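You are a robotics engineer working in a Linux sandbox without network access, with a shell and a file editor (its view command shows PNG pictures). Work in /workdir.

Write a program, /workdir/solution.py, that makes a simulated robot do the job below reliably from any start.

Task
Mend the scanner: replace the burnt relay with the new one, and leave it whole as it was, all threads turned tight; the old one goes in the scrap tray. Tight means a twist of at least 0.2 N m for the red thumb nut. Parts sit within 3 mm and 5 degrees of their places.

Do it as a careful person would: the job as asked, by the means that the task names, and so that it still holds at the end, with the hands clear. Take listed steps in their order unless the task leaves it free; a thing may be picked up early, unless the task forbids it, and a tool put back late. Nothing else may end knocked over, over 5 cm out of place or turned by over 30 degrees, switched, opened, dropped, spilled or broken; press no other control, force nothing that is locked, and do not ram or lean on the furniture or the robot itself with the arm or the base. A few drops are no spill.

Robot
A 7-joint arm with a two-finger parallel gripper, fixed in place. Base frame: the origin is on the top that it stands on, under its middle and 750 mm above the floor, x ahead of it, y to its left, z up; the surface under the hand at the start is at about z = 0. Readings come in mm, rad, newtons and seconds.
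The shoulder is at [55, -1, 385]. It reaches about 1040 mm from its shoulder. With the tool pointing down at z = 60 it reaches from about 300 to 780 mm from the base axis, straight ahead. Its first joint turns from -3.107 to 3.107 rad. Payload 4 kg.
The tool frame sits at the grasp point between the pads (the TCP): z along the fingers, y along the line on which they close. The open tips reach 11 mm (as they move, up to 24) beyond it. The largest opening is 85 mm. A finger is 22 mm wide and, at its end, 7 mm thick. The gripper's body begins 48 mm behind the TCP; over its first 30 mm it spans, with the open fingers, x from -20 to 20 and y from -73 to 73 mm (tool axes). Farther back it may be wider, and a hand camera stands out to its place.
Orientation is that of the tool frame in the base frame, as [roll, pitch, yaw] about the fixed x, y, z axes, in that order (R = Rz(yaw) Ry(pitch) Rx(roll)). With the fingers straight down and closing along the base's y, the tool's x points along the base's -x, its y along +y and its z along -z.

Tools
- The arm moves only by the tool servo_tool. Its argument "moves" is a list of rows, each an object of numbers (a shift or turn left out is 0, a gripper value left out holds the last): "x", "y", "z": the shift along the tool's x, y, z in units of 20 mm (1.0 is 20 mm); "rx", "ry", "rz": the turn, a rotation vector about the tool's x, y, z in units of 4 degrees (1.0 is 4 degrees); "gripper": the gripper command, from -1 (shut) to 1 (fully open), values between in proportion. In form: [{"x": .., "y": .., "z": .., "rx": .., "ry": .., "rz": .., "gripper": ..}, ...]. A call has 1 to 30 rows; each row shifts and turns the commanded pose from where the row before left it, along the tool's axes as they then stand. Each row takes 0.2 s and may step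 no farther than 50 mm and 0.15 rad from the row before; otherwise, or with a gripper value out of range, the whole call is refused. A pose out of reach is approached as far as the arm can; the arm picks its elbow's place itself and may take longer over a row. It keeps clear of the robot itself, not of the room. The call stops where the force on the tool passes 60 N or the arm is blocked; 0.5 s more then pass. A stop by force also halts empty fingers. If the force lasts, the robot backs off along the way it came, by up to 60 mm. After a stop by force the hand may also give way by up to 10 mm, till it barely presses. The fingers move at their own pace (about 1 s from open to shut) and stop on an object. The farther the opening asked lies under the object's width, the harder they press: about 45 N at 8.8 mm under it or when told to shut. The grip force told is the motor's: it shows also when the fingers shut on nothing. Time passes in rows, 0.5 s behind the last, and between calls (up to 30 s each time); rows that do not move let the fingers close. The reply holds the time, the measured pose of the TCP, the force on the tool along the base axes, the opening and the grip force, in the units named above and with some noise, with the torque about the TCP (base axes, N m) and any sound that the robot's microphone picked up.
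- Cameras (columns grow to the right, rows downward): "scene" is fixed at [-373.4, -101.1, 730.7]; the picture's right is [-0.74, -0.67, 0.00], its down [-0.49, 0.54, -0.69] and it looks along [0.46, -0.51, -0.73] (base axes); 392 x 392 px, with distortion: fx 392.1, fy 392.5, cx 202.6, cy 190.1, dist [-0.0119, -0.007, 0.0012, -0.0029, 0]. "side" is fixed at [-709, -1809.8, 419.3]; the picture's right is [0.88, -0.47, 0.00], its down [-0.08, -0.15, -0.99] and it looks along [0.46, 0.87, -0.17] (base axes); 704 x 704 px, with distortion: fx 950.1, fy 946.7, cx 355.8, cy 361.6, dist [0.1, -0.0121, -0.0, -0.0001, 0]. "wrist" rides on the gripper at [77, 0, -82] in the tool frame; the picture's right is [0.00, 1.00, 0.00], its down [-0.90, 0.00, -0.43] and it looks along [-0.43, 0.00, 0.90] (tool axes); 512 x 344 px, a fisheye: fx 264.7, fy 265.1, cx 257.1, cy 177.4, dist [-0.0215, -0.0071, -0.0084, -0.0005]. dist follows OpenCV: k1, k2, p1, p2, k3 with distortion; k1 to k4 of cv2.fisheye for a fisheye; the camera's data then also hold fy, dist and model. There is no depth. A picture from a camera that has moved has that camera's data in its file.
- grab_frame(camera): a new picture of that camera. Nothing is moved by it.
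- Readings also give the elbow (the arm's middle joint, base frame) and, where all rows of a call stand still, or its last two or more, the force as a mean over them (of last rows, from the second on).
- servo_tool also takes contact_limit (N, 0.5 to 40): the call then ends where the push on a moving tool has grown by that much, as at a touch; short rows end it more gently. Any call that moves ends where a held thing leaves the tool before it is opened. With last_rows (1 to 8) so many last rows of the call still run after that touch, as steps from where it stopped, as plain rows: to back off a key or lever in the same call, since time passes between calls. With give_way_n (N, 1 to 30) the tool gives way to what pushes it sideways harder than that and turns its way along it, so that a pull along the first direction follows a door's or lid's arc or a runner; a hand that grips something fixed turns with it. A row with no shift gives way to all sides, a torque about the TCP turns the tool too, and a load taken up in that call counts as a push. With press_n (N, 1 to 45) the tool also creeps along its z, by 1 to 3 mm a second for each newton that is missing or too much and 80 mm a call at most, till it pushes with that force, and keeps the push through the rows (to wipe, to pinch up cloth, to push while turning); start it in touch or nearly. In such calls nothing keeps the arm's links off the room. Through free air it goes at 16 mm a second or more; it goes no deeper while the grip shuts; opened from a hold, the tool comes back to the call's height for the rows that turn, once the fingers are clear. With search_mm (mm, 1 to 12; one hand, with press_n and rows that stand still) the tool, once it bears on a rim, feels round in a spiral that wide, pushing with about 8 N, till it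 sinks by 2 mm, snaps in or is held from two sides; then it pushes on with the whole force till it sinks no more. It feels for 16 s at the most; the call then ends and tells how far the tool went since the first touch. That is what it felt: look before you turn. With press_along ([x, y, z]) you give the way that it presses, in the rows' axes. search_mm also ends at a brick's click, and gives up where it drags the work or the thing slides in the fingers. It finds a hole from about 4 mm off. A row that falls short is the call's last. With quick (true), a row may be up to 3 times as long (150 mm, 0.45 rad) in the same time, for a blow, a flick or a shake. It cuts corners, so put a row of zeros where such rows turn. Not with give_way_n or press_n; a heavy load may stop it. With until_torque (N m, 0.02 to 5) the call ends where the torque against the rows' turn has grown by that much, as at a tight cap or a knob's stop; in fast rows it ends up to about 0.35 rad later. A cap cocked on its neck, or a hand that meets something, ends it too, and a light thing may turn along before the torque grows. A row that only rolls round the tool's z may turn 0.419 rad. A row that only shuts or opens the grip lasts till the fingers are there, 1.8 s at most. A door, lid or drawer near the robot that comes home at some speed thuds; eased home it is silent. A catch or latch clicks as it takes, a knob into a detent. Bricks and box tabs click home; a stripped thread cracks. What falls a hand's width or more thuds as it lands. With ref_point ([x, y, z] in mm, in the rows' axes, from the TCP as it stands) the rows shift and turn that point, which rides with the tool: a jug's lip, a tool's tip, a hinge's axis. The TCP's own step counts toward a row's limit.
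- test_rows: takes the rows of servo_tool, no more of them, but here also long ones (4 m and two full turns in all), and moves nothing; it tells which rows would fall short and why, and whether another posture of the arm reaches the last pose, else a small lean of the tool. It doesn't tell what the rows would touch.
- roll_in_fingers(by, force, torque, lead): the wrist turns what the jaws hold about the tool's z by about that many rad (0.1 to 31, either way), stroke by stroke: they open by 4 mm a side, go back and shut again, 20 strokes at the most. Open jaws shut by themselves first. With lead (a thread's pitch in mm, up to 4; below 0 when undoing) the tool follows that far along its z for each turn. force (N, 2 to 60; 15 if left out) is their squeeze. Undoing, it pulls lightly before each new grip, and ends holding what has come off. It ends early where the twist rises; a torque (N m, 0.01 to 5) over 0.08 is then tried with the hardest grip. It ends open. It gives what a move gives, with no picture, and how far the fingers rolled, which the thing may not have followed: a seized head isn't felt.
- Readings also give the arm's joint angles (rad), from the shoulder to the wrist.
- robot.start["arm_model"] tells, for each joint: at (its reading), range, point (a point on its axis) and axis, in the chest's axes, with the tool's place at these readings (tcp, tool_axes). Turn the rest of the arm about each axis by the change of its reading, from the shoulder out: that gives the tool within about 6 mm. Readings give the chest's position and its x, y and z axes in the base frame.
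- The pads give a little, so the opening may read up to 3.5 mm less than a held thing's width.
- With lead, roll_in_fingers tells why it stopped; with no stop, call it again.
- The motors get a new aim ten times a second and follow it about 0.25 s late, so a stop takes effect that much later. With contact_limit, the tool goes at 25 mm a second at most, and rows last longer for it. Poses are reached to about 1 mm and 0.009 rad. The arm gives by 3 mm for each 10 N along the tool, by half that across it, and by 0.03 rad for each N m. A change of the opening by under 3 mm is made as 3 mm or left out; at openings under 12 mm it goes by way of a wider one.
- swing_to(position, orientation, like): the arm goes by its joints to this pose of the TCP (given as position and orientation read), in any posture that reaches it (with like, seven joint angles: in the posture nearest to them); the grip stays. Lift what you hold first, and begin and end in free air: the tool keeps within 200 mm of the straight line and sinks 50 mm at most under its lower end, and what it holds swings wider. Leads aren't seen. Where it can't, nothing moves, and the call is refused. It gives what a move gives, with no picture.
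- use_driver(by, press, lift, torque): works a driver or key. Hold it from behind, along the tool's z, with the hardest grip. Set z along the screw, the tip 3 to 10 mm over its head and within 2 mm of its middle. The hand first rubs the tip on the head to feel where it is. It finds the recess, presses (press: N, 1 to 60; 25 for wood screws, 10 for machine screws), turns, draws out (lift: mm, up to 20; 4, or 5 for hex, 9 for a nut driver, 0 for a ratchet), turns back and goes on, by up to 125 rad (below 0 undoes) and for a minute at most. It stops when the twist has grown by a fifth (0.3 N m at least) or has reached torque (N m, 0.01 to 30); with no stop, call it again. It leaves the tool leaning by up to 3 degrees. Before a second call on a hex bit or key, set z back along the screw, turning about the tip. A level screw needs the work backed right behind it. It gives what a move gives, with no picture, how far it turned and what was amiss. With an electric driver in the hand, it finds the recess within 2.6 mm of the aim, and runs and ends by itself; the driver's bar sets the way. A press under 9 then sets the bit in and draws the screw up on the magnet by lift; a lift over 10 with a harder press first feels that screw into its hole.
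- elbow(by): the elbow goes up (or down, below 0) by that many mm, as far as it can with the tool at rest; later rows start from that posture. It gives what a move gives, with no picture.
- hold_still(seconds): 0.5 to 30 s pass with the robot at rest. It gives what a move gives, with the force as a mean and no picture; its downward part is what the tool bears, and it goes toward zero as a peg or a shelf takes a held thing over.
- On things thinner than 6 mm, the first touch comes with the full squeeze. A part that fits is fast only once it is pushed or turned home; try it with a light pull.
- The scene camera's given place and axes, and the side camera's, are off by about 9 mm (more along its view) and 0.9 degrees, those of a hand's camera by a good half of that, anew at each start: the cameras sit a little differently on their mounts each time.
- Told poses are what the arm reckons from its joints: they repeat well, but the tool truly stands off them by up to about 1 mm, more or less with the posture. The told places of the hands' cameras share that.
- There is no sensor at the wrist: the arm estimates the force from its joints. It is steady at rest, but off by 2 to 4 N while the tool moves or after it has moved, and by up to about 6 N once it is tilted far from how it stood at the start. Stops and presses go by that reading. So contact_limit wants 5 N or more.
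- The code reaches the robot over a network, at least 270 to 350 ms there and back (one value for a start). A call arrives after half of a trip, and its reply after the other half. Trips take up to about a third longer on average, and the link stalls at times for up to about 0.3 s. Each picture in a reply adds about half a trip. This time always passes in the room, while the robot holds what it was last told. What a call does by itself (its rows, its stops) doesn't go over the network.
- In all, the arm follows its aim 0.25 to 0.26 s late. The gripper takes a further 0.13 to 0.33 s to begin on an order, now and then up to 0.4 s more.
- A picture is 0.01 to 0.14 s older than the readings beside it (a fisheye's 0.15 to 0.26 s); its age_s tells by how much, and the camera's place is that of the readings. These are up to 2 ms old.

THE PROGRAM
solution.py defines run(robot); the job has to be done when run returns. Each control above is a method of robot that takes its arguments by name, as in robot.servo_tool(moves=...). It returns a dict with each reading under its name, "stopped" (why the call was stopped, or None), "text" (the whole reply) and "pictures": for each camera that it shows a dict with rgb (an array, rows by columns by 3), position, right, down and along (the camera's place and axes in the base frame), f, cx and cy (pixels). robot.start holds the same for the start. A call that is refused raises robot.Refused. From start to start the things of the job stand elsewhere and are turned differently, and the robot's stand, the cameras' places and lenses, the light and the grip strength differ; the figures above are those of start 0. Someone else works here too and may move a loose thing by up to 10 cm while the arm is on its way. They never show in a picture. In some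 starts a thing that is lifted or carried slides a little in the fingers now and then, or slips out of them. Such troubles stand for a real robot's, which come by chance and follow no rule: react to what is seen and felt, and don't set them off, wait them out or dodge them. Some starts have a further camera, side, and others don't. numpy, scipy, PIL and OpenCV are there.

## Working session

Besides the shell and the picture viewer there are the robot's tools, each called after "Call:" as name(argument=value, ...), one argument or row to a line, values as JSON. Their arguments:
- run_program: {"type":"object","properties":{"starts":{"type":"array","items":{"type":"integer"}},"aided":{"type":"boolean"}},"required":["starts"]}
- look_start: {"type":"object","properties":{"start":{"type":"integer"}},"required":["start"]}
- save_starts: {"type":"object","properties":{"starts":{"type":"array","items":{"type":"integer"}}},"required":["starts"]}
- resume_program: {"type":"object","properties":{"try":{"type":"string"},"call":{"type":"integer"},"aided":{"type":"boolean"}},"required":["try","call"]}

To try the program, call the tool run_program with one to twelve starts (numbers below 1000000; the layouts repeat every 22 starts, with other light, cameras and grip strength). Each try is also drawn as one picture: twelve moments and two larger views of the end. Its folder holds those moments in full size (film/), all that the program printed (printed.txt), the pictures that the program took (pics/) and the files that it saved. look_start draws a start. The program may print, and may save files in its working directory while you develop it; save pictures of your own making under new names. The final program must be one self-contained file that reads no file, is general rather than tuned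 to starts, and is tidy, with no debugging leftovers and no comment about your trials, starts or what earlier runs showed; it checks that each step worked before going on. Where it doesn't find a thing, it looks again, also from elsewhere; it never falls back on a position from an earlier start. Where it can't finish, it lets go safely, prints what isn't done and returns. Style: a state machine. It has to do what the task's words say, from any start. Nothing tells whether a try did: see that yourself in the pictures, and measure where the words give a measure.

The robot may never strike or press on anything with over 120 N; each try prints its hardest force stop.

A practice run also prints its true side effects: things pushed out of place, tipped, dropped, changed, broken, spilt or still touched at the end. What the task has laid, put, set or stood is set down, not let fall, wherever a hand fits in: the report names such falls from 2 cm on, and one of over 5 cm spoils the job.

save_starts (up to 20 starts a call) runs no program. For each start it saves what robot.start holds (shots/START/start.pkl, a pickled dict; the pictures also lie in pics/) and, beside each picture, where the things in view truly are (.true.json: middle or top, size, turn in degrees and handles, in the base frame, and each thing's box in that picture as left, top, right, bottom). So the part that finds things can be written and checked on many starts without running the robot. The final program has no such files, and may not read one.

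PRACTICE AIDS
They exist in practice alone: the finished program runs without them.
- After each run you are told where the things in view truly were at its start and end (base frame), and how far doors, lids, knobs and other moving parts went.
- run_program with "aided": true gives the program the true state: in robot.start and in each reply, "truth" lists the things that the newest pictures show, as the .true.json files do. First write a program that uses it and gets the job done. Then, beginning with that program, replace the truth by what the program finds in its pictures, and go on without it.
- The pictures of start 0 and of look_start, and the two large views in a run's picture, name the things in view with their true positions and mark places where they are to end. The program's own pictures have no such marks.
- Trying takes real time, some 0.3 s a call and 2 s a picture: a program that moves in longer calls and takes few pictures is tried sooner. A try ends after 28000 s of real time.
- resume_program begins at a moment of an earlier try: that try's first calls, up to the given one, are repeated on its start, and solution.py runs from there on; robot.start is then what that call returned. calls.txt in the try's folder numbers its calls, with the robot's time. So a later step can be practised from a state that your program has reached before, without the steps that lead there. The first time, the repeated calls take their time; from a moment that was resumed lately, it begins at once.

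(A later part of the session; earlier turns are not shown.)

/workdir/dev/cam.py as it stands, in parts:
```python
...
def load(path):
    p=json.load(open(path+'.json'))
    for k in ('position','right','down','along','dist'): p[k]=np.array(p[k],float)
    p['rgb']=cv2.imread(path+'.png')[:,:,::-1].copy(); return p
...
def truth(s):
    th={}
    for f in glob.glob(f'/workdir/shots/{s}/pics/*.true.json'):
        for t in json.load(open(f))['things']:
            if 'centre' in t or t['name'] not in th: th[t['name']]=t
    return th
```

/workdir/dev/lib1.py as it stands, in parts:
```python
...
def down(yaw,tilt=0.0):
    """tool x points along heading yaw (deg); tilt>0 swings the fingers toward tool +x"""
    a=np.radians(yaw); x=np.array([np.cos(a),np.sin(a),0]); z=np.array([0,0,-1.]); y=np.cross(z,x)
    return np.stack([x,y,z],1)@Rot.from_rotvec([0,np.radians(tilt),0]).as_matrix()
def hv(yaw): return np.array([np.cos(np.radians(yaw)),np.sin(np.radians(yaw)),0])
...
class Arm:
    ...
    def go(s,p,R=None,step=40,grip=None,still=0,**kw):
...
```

View /tmp/a.png

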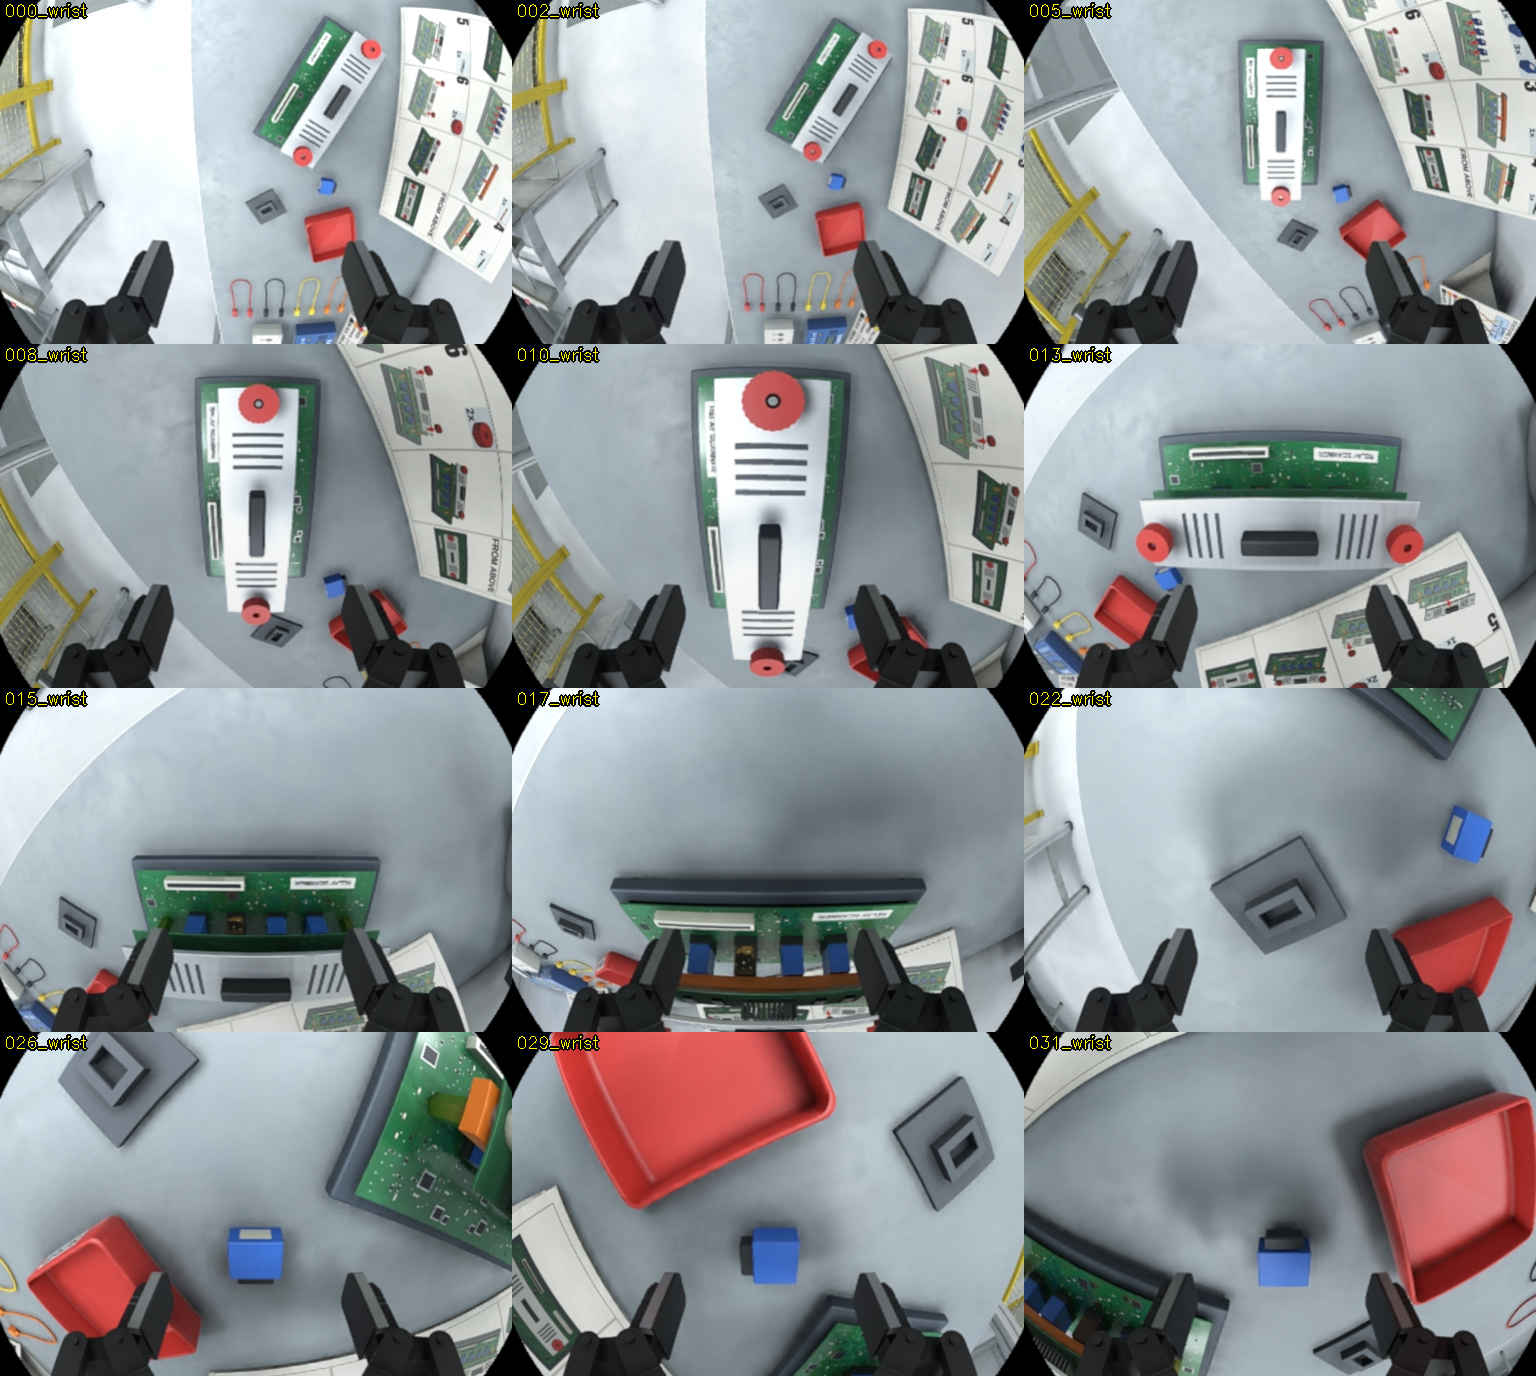

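View /tmp/b.png

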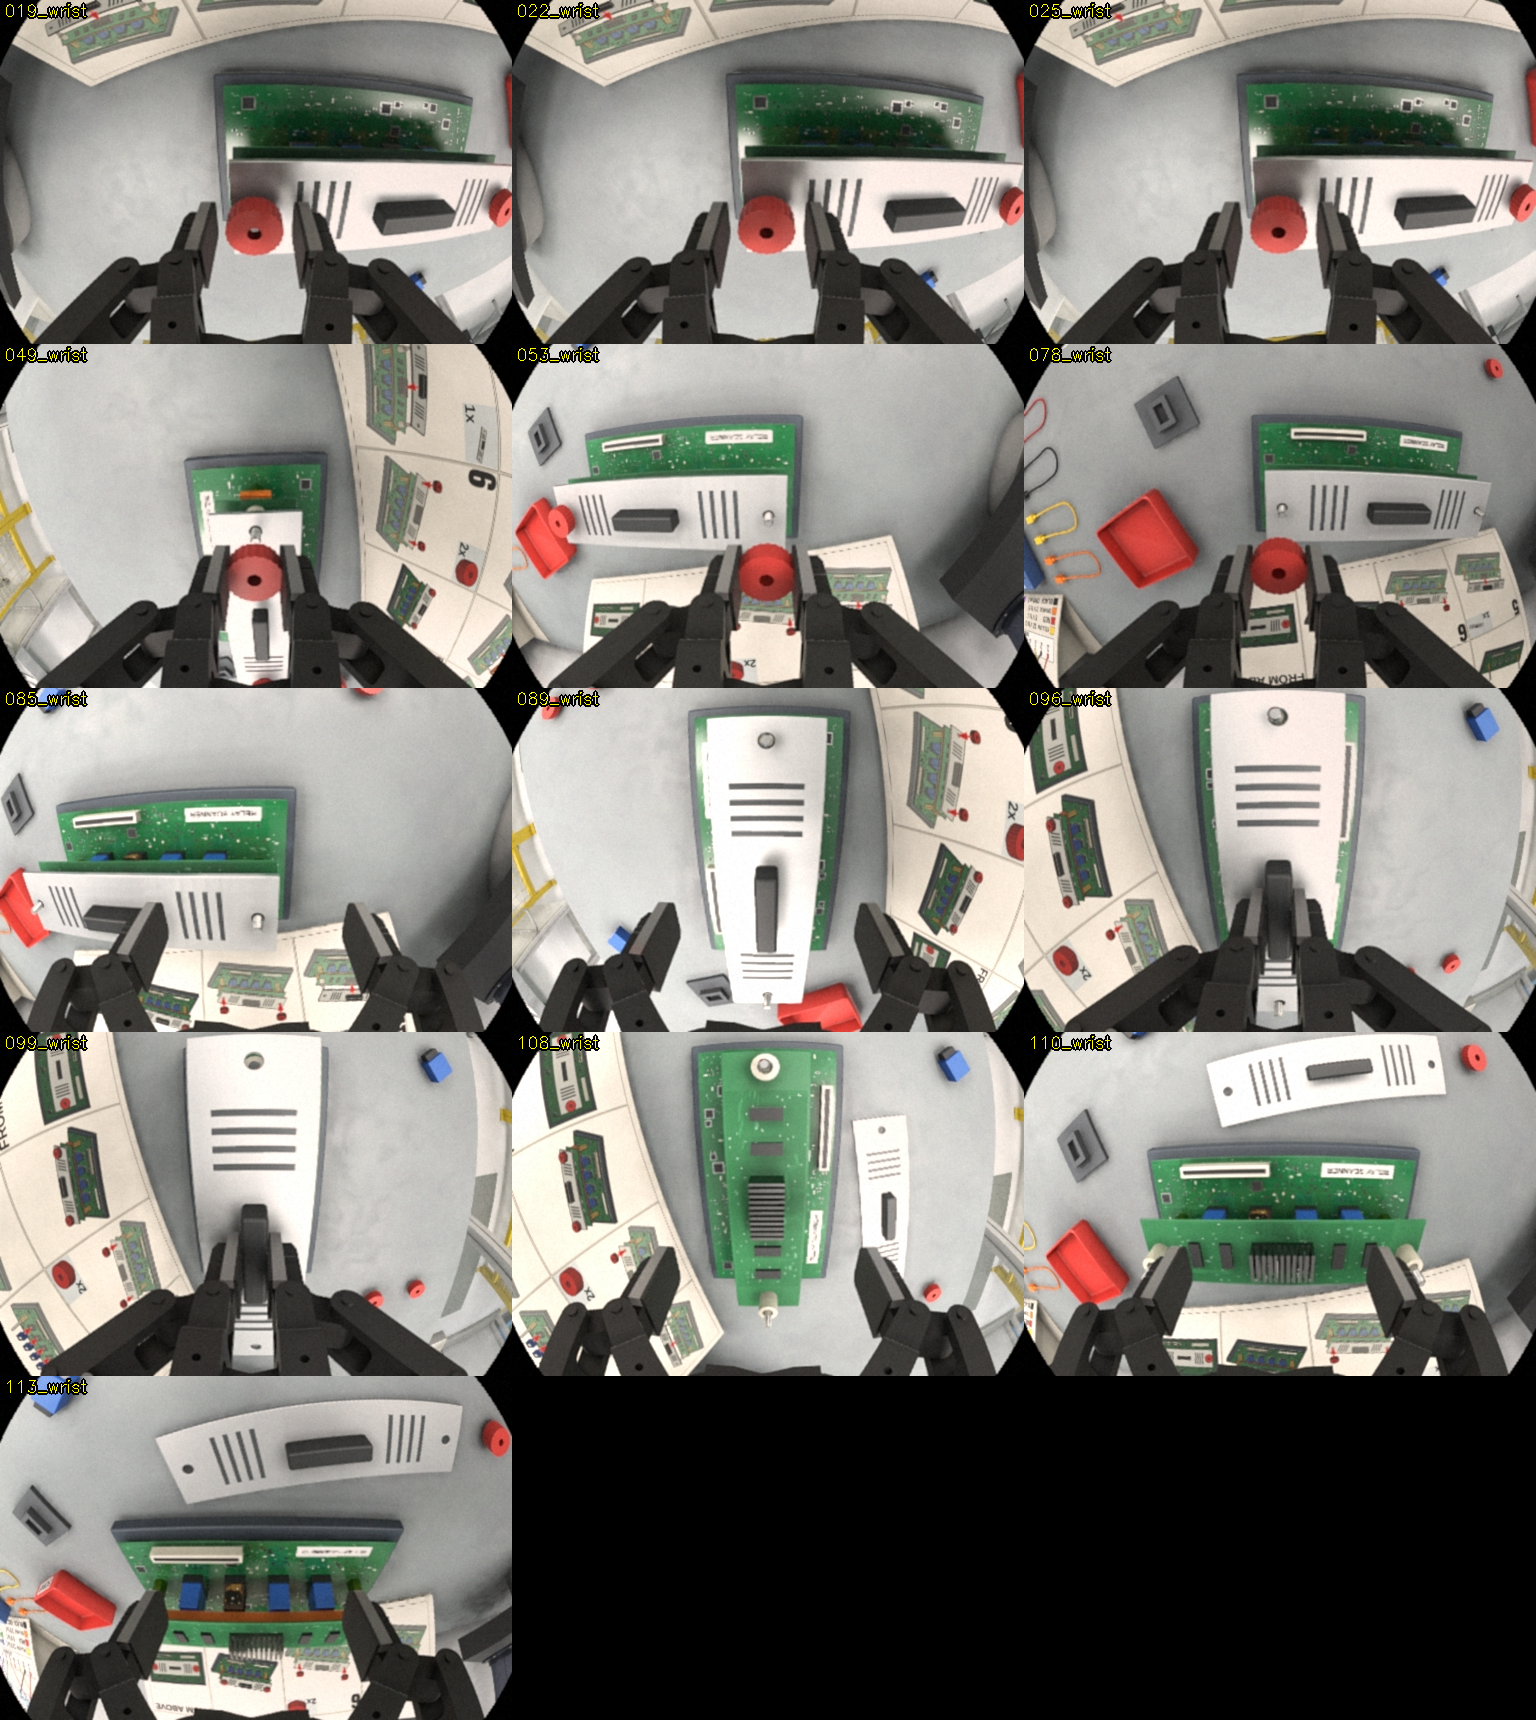

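View /tmp/c.png

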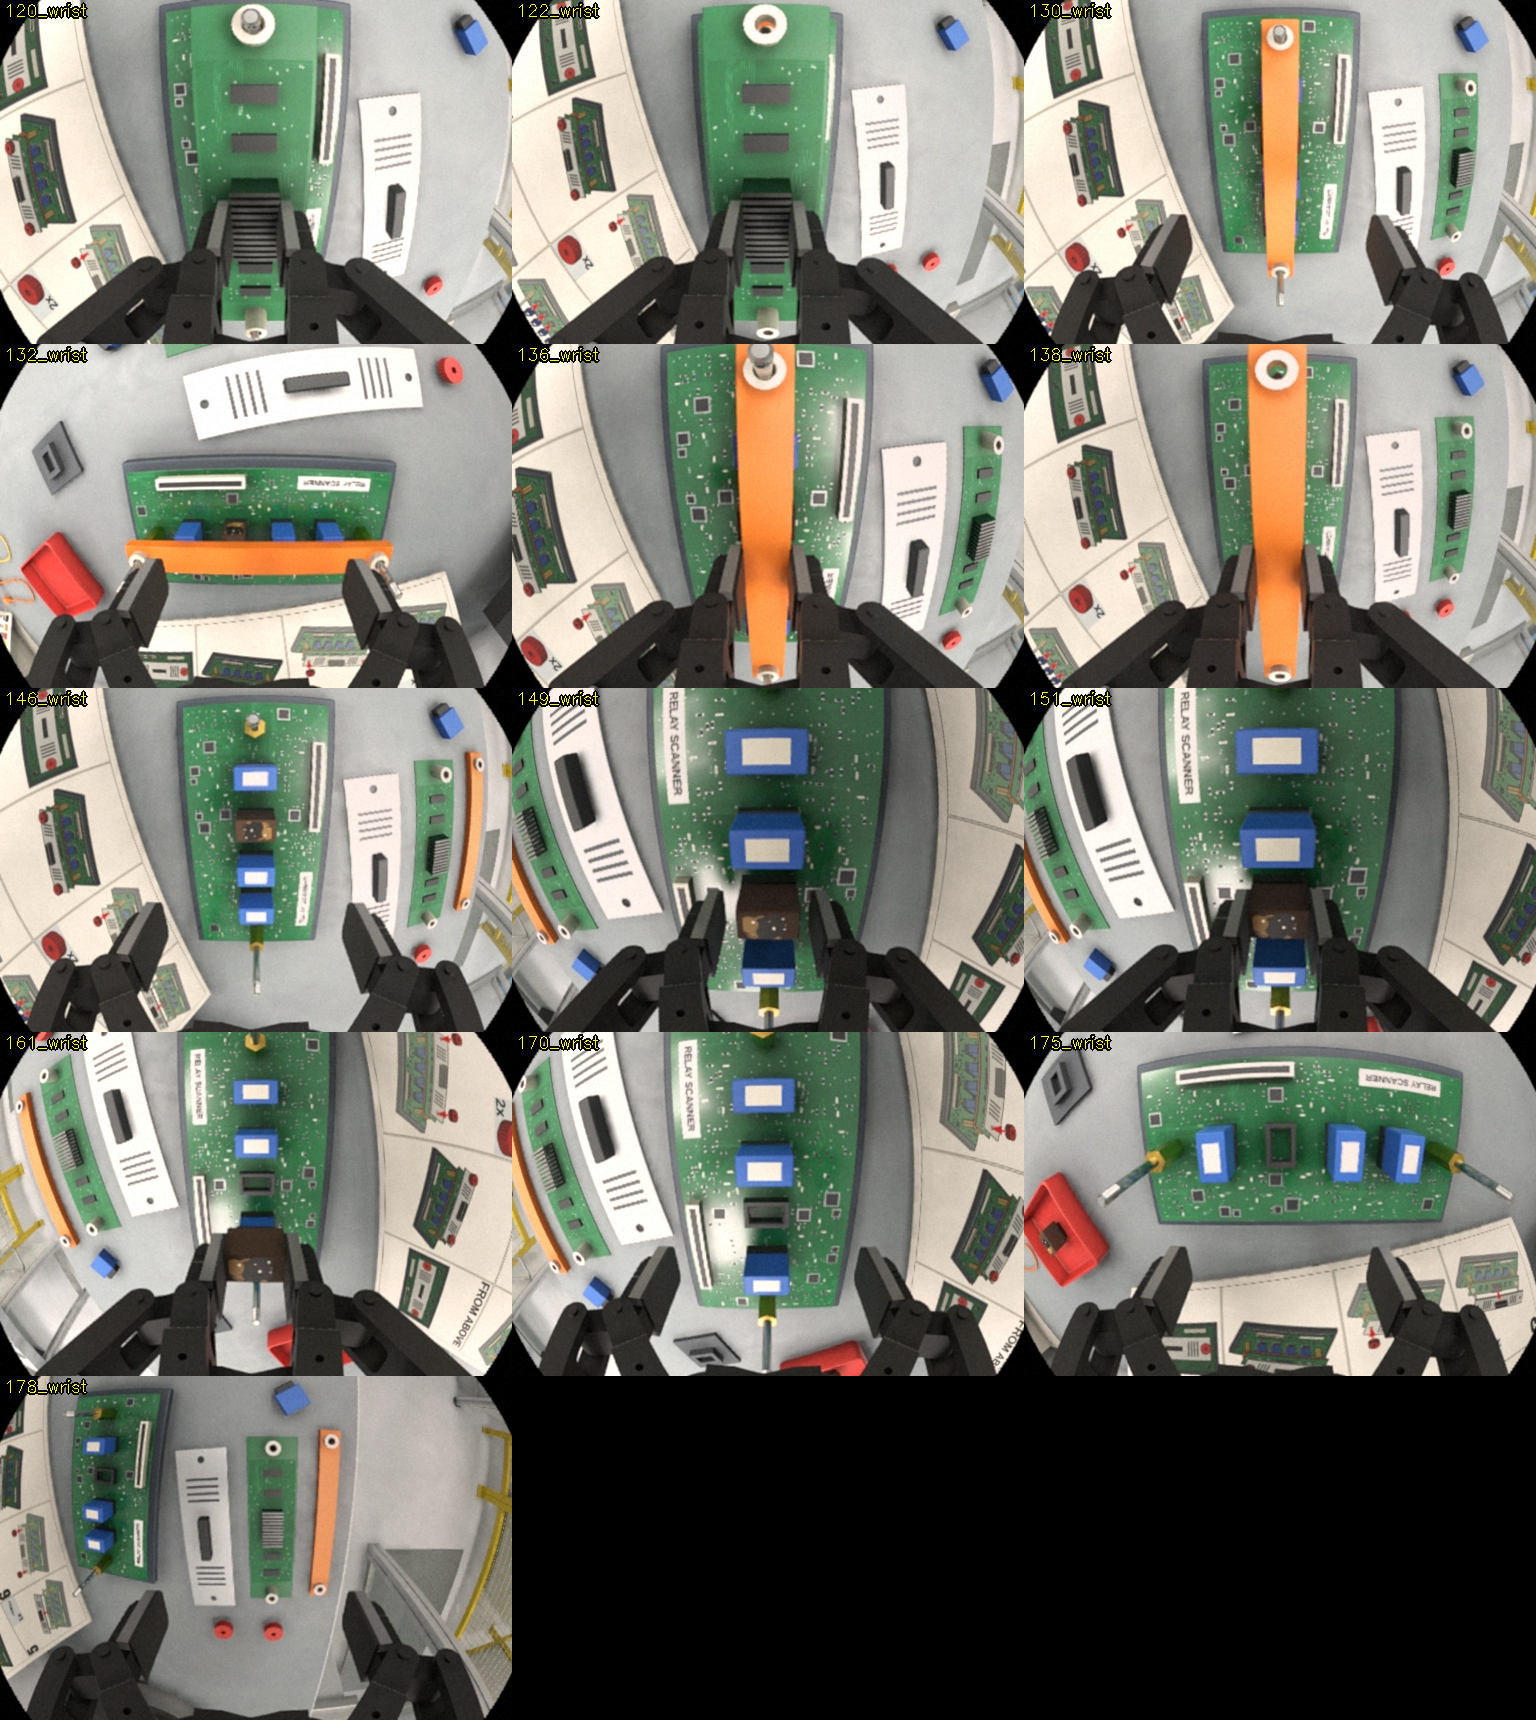

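View /tmp/d.png

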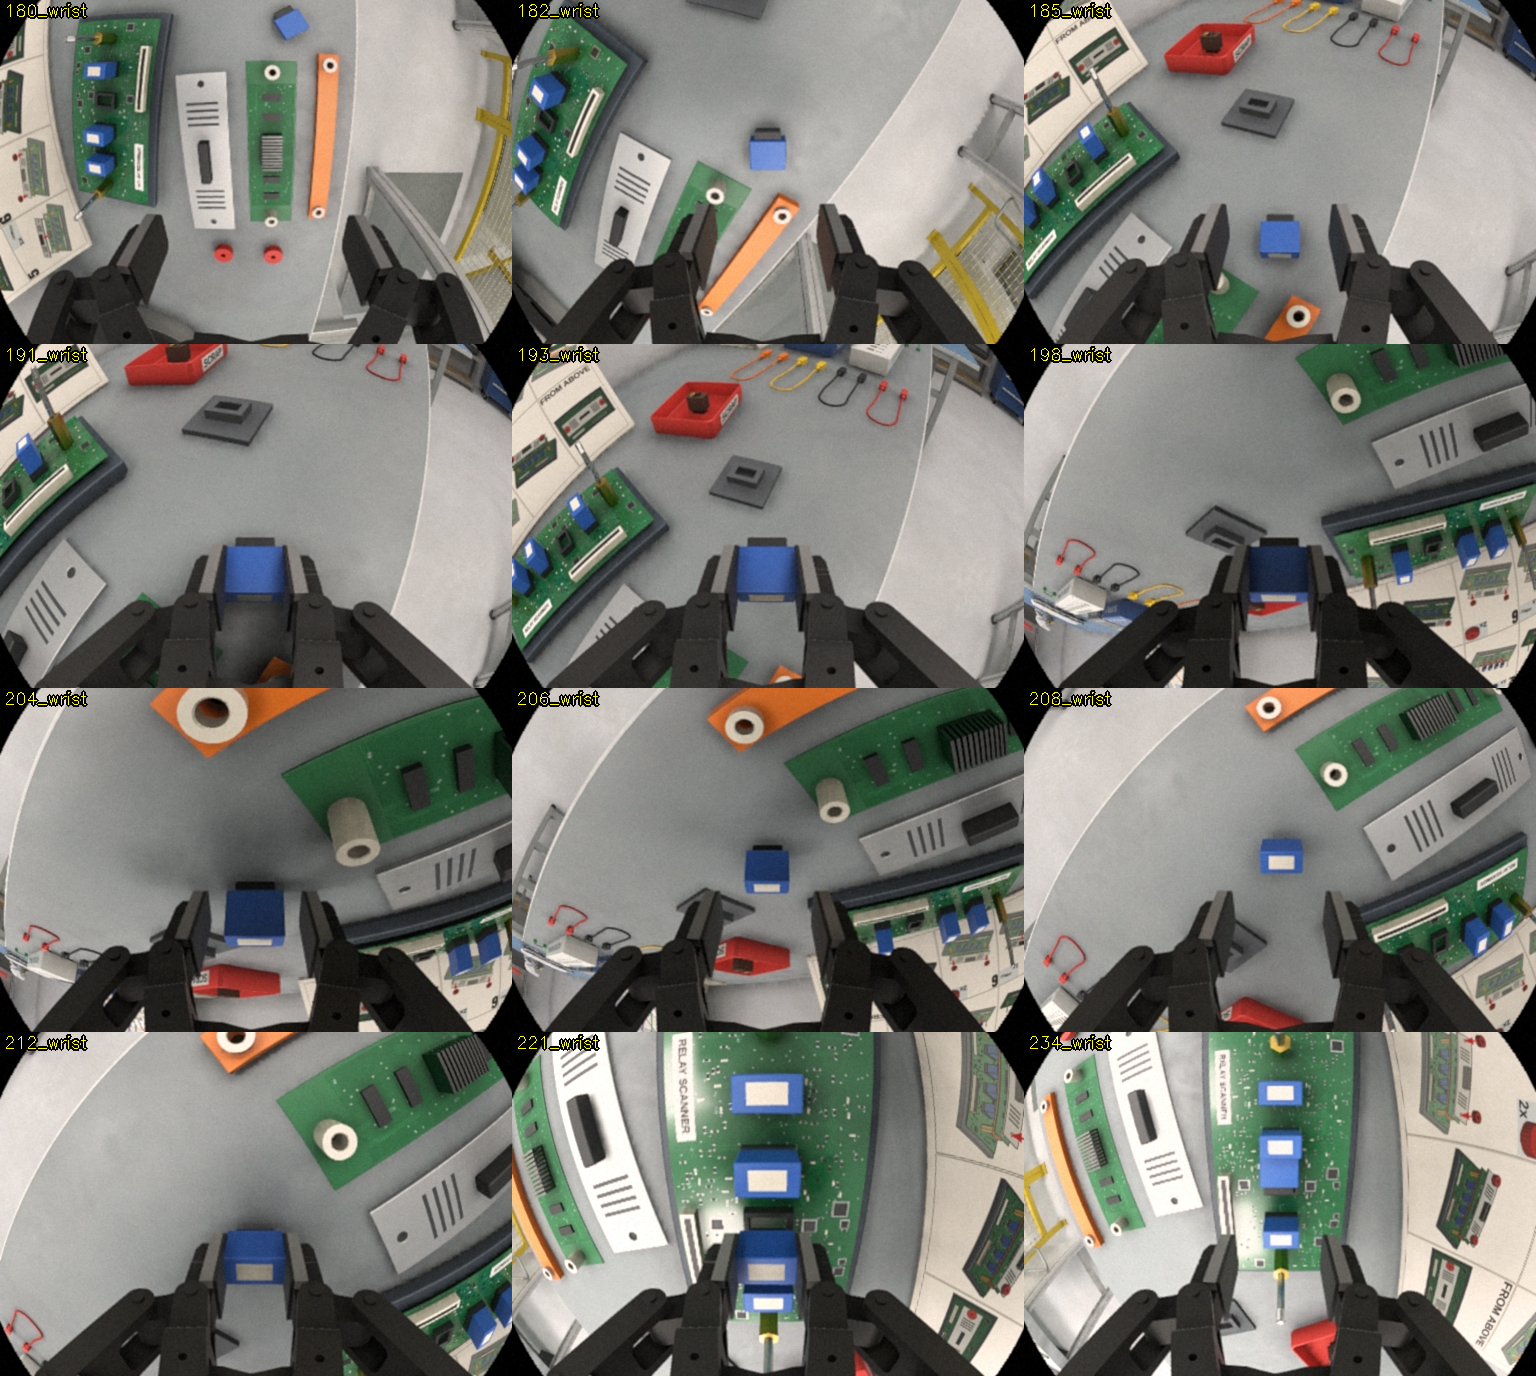

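View /tmp/e.png

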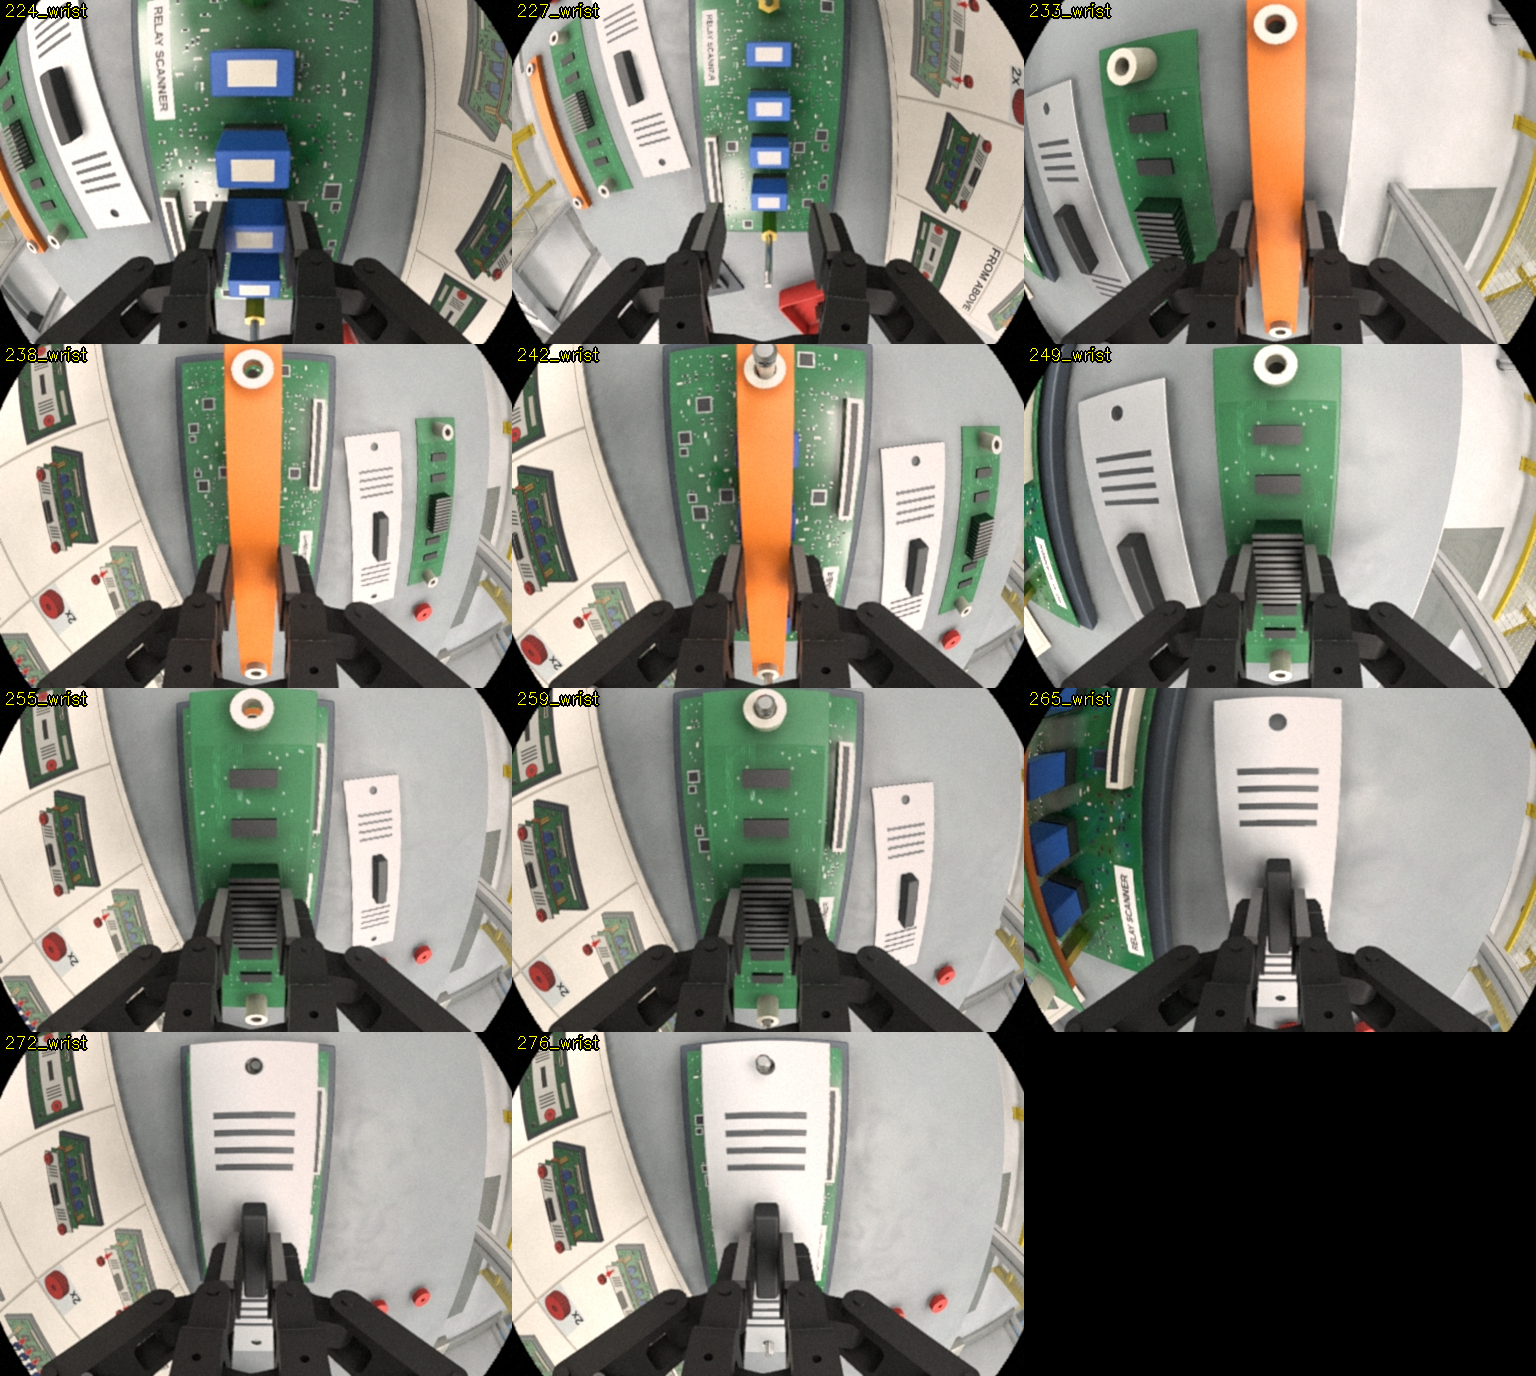

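```bash
cd /workdir; python3 - <<'E'
import sys,pickle; sys.path.insert(0,'dev')
from cam import *
np.set_printoptions(precision=0,suppress=True,linewidth=200)
print(truth(0))
for s in range(22):
    t=truth(s); d=pickle.load(open(f'shots/{s}/start.pkl','rb'))
    L=t['scanner leaflet']; 
    sc=np.array(t['relay scanner']['centre'][:2])-[60,0]; az=np.degrees(np.arctan2(sc[1],sc[0]))
    y=L['yaw']; y=(y-az+90)%180-90+az
    a=np.radians(y); M=np.array([[np.cos(a),np.sin(a)],[-np.sin(a),np.cos(a)]])
    f=lambda n:(M@(np.array(t[n]['centre'][:2])-[60,0])) if n in t and 'centre' in t[n] else None
    hold=[n for n in t if 'hold' in n]
    print(s,'b',round(y),'leaf',f('scanner leaflet'),'scan',f('relay scanner'),round((t['relay scanner']['yaw']-y+180)%360-180),'tray',f('scrap tray'),'rel',f('new relay'),round((t['new relay']['yaw']-y+180)%360-180) if 'new relay' in t and 'yaw' in t['new relay'] else None,t.get('new relay',{}).get('tilt'),'hand',M@(np.array(d['position'][:2])-[60,0]),d['position'][2])
E
```

```text
{'relay scanner': {'name': 'relay scanner', 'centre': [9.0, -340.0, 54.0], 'size': [236.0, 126.0, 107.0], 'yaw': -146.0, 'tilt': 0, 'foot_top_z': [0.0, 107.0], 'box': [81, 241, 205, 311]}, 'orange hold-down bar': {'name': 'orange hold-down bar', 'centre': [9.0, -340.0, 63.0], 'size': [200.0, 22.0, 16.0], 'yaw': -146.0, 'tilt': 0, 'foot_top_z': [55.0, 71.0]}, 'driver board': {'name': 'driver board', 'centre': [9.0, -340.0, 81.0], 'size': [200.0, 54.0, 20.0], 'yaw': -146.0, 'tilt': 0, 'foot_top_z': [71.0, 91.0], 'box': [89, 253, 193, 277]}, 'shield plate': {'name': 'shield plate', 'centre': [9.0, -340.0, 101.0], 'size': [200.0, 56.0, 20.0], 'yaw': -146.0, 'tilt': 0, 'foot_top_z': [91.0, 111.0], 'box': [86, 234, 193, 272]}, 'blue relay': {'name': 'blue relay', 'centre':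 [-36.0, -370.0, 39.0], 'size': [16.0, 28.0, 31.0], 'yaw': -146.0, 'tilt': 0, 'foot_top_z': [23.0, 54.0], 'box': [164, 273, 173, 279]}, 'new relay': {'name': 'new relay', 'centre': [47.0, -735.0, 8.0], 'size': [16.0, 28.0, 31.0], 'yaw': 50.0, 'tilt': 90, 'foot_top_z': [0.0, 16.0], 'box': [240, 164, 254, 176]}, 'red thumb nut': {'name': 'red thumb nut', 'centre': [-64.0, -389.0, 103.0], 'size': [25.0, 25.0, 16.0], 'yaw': -146.0, 'tilt': 0, 'foot_top_z': [95.0, 111.0], 'box': [178, 246, 192, 261]}, 'burnt relay': {'name': 'burnt relay', 'centre': [-6.0, -350.0, 39.0], 'size': [16.0, 28.0, 31.0], 'yaw': -146.0, 'tilt': 0, 'foot_top_z': [23.0, 54.0], 'box': [146, 271, 156, 277]}, 'scrap tray': {'name': 'scrap tray', 'centre': [55.0, -563.0, 15.0], 'size': [110.0, 100.0, 30.0], 'yaw': 145.0, 'tilt': 0, 'foot_top_z': [0.0, 30.0], 'box': [177, 180, 226, 226]}, 'scanner leaflet': {'name': 'scanner leaflet', 'centre': [302.0, -521.0, 133.0], 'size': [420.0, 193.0, 265.0], 'yaw': -90.0, 'tilt': 0, 'foot_top_z': [0.0, 265.0], 'box': [3, 41, 202, 234]}}
0 b -90 leaf [521. 242.] scan [340. -51.] -56 tray [563.  -5.] rel [735. -13.] 140 90 hand [448.  99.] 328.6
1 b 90 leaf [563. 241.] scan [316. -10.] -61 tray [546.  58.] rel [ 758. -168.] 119 90 hand [450. 158.] 337.2
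2 b 45 leaf [442. 176.] scan [445. -28.] -11 tray None rel [ 532. -234.] 31 90 hand [ 384. -108.] 393.3
3 b 0 leaf [380. 128.] scan [ 279. -141.] 9 tray [549. -68.] rel [ 567. -268.] -34 101 hand [ 420. -139.] 359.8
4 b 47 leaf [453. 201.] scan [ 336. -108.] 54 tray [652.   5.] rel [493.  21.] -97 90 hand [473. 222.] 302.3Traceback (most recent call last):
  File "<stdin>", line 7, in <module>
KeyError: 'scanner leaflet'
```

```bash
cd /workdir; cat > dev/lay.py <<'E'
import sys,pickle; sys.path.insert(0,'/workdir/dev')
from cam import *
np.set_printoptions(precision=0,suppress=True,linewidth=200)
def T(s):
    t={}
    for k in (s+22,s):
        if k<40:
            for n,v in truth(k).items():
                if 'centre' in v: t[n]=v
    return t
if __name__=='__main__':
  for s in range(22):
    t=T(s); d=pickle.load(open(f'/workdir/shots/{s}/start.pkl','rb'))
    sc=np.array(t['relay scanner']['centre'][:2])-[60,0]; az=np.degrees(np.arctan2(sc[1],sc[0]))
    y=t['scanner leaflet']['yaw'] if 'scanner leaflet' in t else round(az/45)*45
    y=(y-az+90)%180-90+az
    a=np.radians(y); M=np.array([[np.cos(a),np.sin(a)],[-np.sin(a),np.cos(a)]])
    f=lambda n:(M@(np.array(t[n]['centre'][:2])-[60,0])) if n in t else None
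    print(s,'b',round(y),'leaf',f('scanner leaflet'),'scan',f('relay scanner'),round((t['relay scanner']['yaw']-y+180)%360-180),'tray',f('scrap tray'),'rel',f('new relay'),round((t['new relay']['yaw']-y+180)%360-180) if 'new relay' in t else None,t.get('new relay',{}).get('tilt'),'hand',M@(np.array(d['position'][:2])-[60,0]),d['position'][2])
E
python3 dev/lay.py; cat runs/012_start2/calls.txt | tail -5; ls runs/012_start2
```

```text
0 b -90 leaf [521. 242.] scan [340. -51.] -56 tray [563.  -5.] rel [735. -13.] 140 90 hand [448.  99.] 328.6
1 b 90 leaf [563. 241.] scan [316. -10.] -61 tray [546.  58.] rel [ 758. -168.] 119 90 hand [450. 158.] 337.2
2 b 45 leaf [442. 176.] scan [445. -28.] -11 tray [717.  -3.] rel [ 532. -234.] 31 90 hand [ 384. -108.] 393.3
3 b 0 leaf [380. 128.] scan [ 279. -141.] 9 tray [549. -68.] rel [ 567. -268.] -34 101 hand [ 420. -139.] 359.8
4 b 47 leaf [453. 201.] scan [ 336. -108.] 54 tray [652.   5.] rel [493.  21.] -97 90 hand [473. 222.] 302.3
5 b 0 leaf None scan [302. -96.] -5 tray None rel [497. -61.] -109 90 hand [ 330. -328.] 342.6
6 b 46 leaf [415. 159.] scan [367. -99.] 54 tray [583. -42.] rel [ 643. -237.] -154 90 hand [ 435. -133.] 343.6
7 b 46 leaf [444. 159.] scan [ 288. -132.] -60 tray [491. -45.] rel [ 635. -164.] -152 90 hand [ 504. -150.] 331.2
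8 b -1 leaf [307. 168.] scan [ 343. -137.] -21 tray [573. -19.] rel [424.   4.] -1 90 hand [342. 223.] 336.6
9 b 43 leaf [392. 374.] scan [412. 119.] -53 tray None rel [630.  18.] -99 101 hand [418.  20.] 361.6
10 b 50 leaf [416. 118.] scan [ 243. -162.] 19 tray [654. -98.] rel [ 506. -171.] -108 90 hand [424.  11.] 364.4
11 b 0 leaf None scan [429. 167.] 61 tray None rel [505. 467.] -19 90 hand [ 462. -150.] 302.3
12 b 45 leaf [462. 172.] scan [ 356. -148.] 27 tray None rel [499.  16.] 20 90 hand [304. 188.] 315.6
13 b 1 leaf [422. 105.] scan [ 388. -144.] -30 tray [675. -97.] rel [ 562. -117.] 79 90 hand [ 422. -250.] 359.1
14 b 43 leaf [334. 270.] scan [405.  38.] 3 tray None rel [590. -29.] -43 90 hand [ 339. -232.] 357.6
15 b 91 leaf [483.  39.] scan [ 293. -205.] 41 tray [ 507. -152.] rel [ 627. -272.] -35 90 hand [ 392. -299.] 288.8
16 b 90 leaf [485. 194.] scan [362. -92.] 3 tray None rel [ 701. -104.] -160 96 hand [ 292. -245.] 396.5
17 b -90 leaf [488. 264.] scan [379. -29.] -14 tray [663.  40.] rel [440.  96.] -34 90 hand [457. -16.] 348.7
18 b 45 leaf None scan [378.   8.] -10 tray None rel [605.   1.] -176 90 hand [ 334. -297.] 343.0
19 b -2 leaf [462. 125.] scan [355. -98.] -6 tray None rel [ 520. -257.] 47 90 hand [277. 165.] 384.9
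20 b 1 leaf [372. 219.] scan [372. -24.] 29 tray None rel [737.   9.] -154 90 hand [246. 221.] 352.2
21 b 0 leaf None scan [391.  57.] 21 tray None rel [639.  -5.] -47 90 hand [ 445. -201.] 337.7
323 932.8 s servo_tool
324 988.3 s roll_in_fingers
325 988.7 s grab_frame
326 990.1 s servo_tool
327 990.5 s grab_frame
calls.txt
film
film.png
pics
printed.txt
solution.py
```

```bash
cd /workdir; cat > dev/e10.py <<'E'
def run(robot):
    a=Arm(robot); A=np.array([60,0,0.]); seen={}
    def pic(tag):
        a.pic(tag=tag)
        for t in a.truth:
            if 'centre' in t: seen[t['name']]=t
    def pol(p): return np.hypot(p[0]-60,p[1]),np.degrees(np.arctan2(p[1],p[0]-60))
    for t in a.truth:
        if 'centre' in t: seen[t['name']]=t
    sc=seen['relay scanner']; c=np.array(sc['centre'])*[1,1,0]; r,az=pol(c); yaw=(sc['yaw']-az+90)%180-90+az
    a.go(a.p*[1,1,0]+Z*max(a.p[2],335))
    a.go(A+hv(az)*330+Z*335,down(az,15)); pic('A')
    a.go(A+hv(az)*560+Z*335,down(az,15)); pic('B')
    for h in (-90,0,90):
        a.go(c+Z*180,down(yaw+h)); pic('cal%d'%h)
    a.go(c+Z*180,down(az+165)); pic('cal180')
    a.go(c+Z*200,down(az))
    for name,z,hs in (('new relay',110,(-50,50)),('scrap tray',150,(0,))):
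        if name not in seen: print('unseen',name); continue
        p=np.array(seen[name]['centre'])*[1,1,0]; r,az2=pol(p); p=A+hv(az2)*min(r,690)
        a.go(p+Z*200,down(az2+hs[0]))
        for h in hs: a.go(p+Z*z,down(az2+h)); pic(name)
        a.go(p+Z*200)
    json.dump(seen,open('seen.json','w'))
E
cat dev/lib1.py dev/e10.py > solution.py
```

```text
(no output)
```

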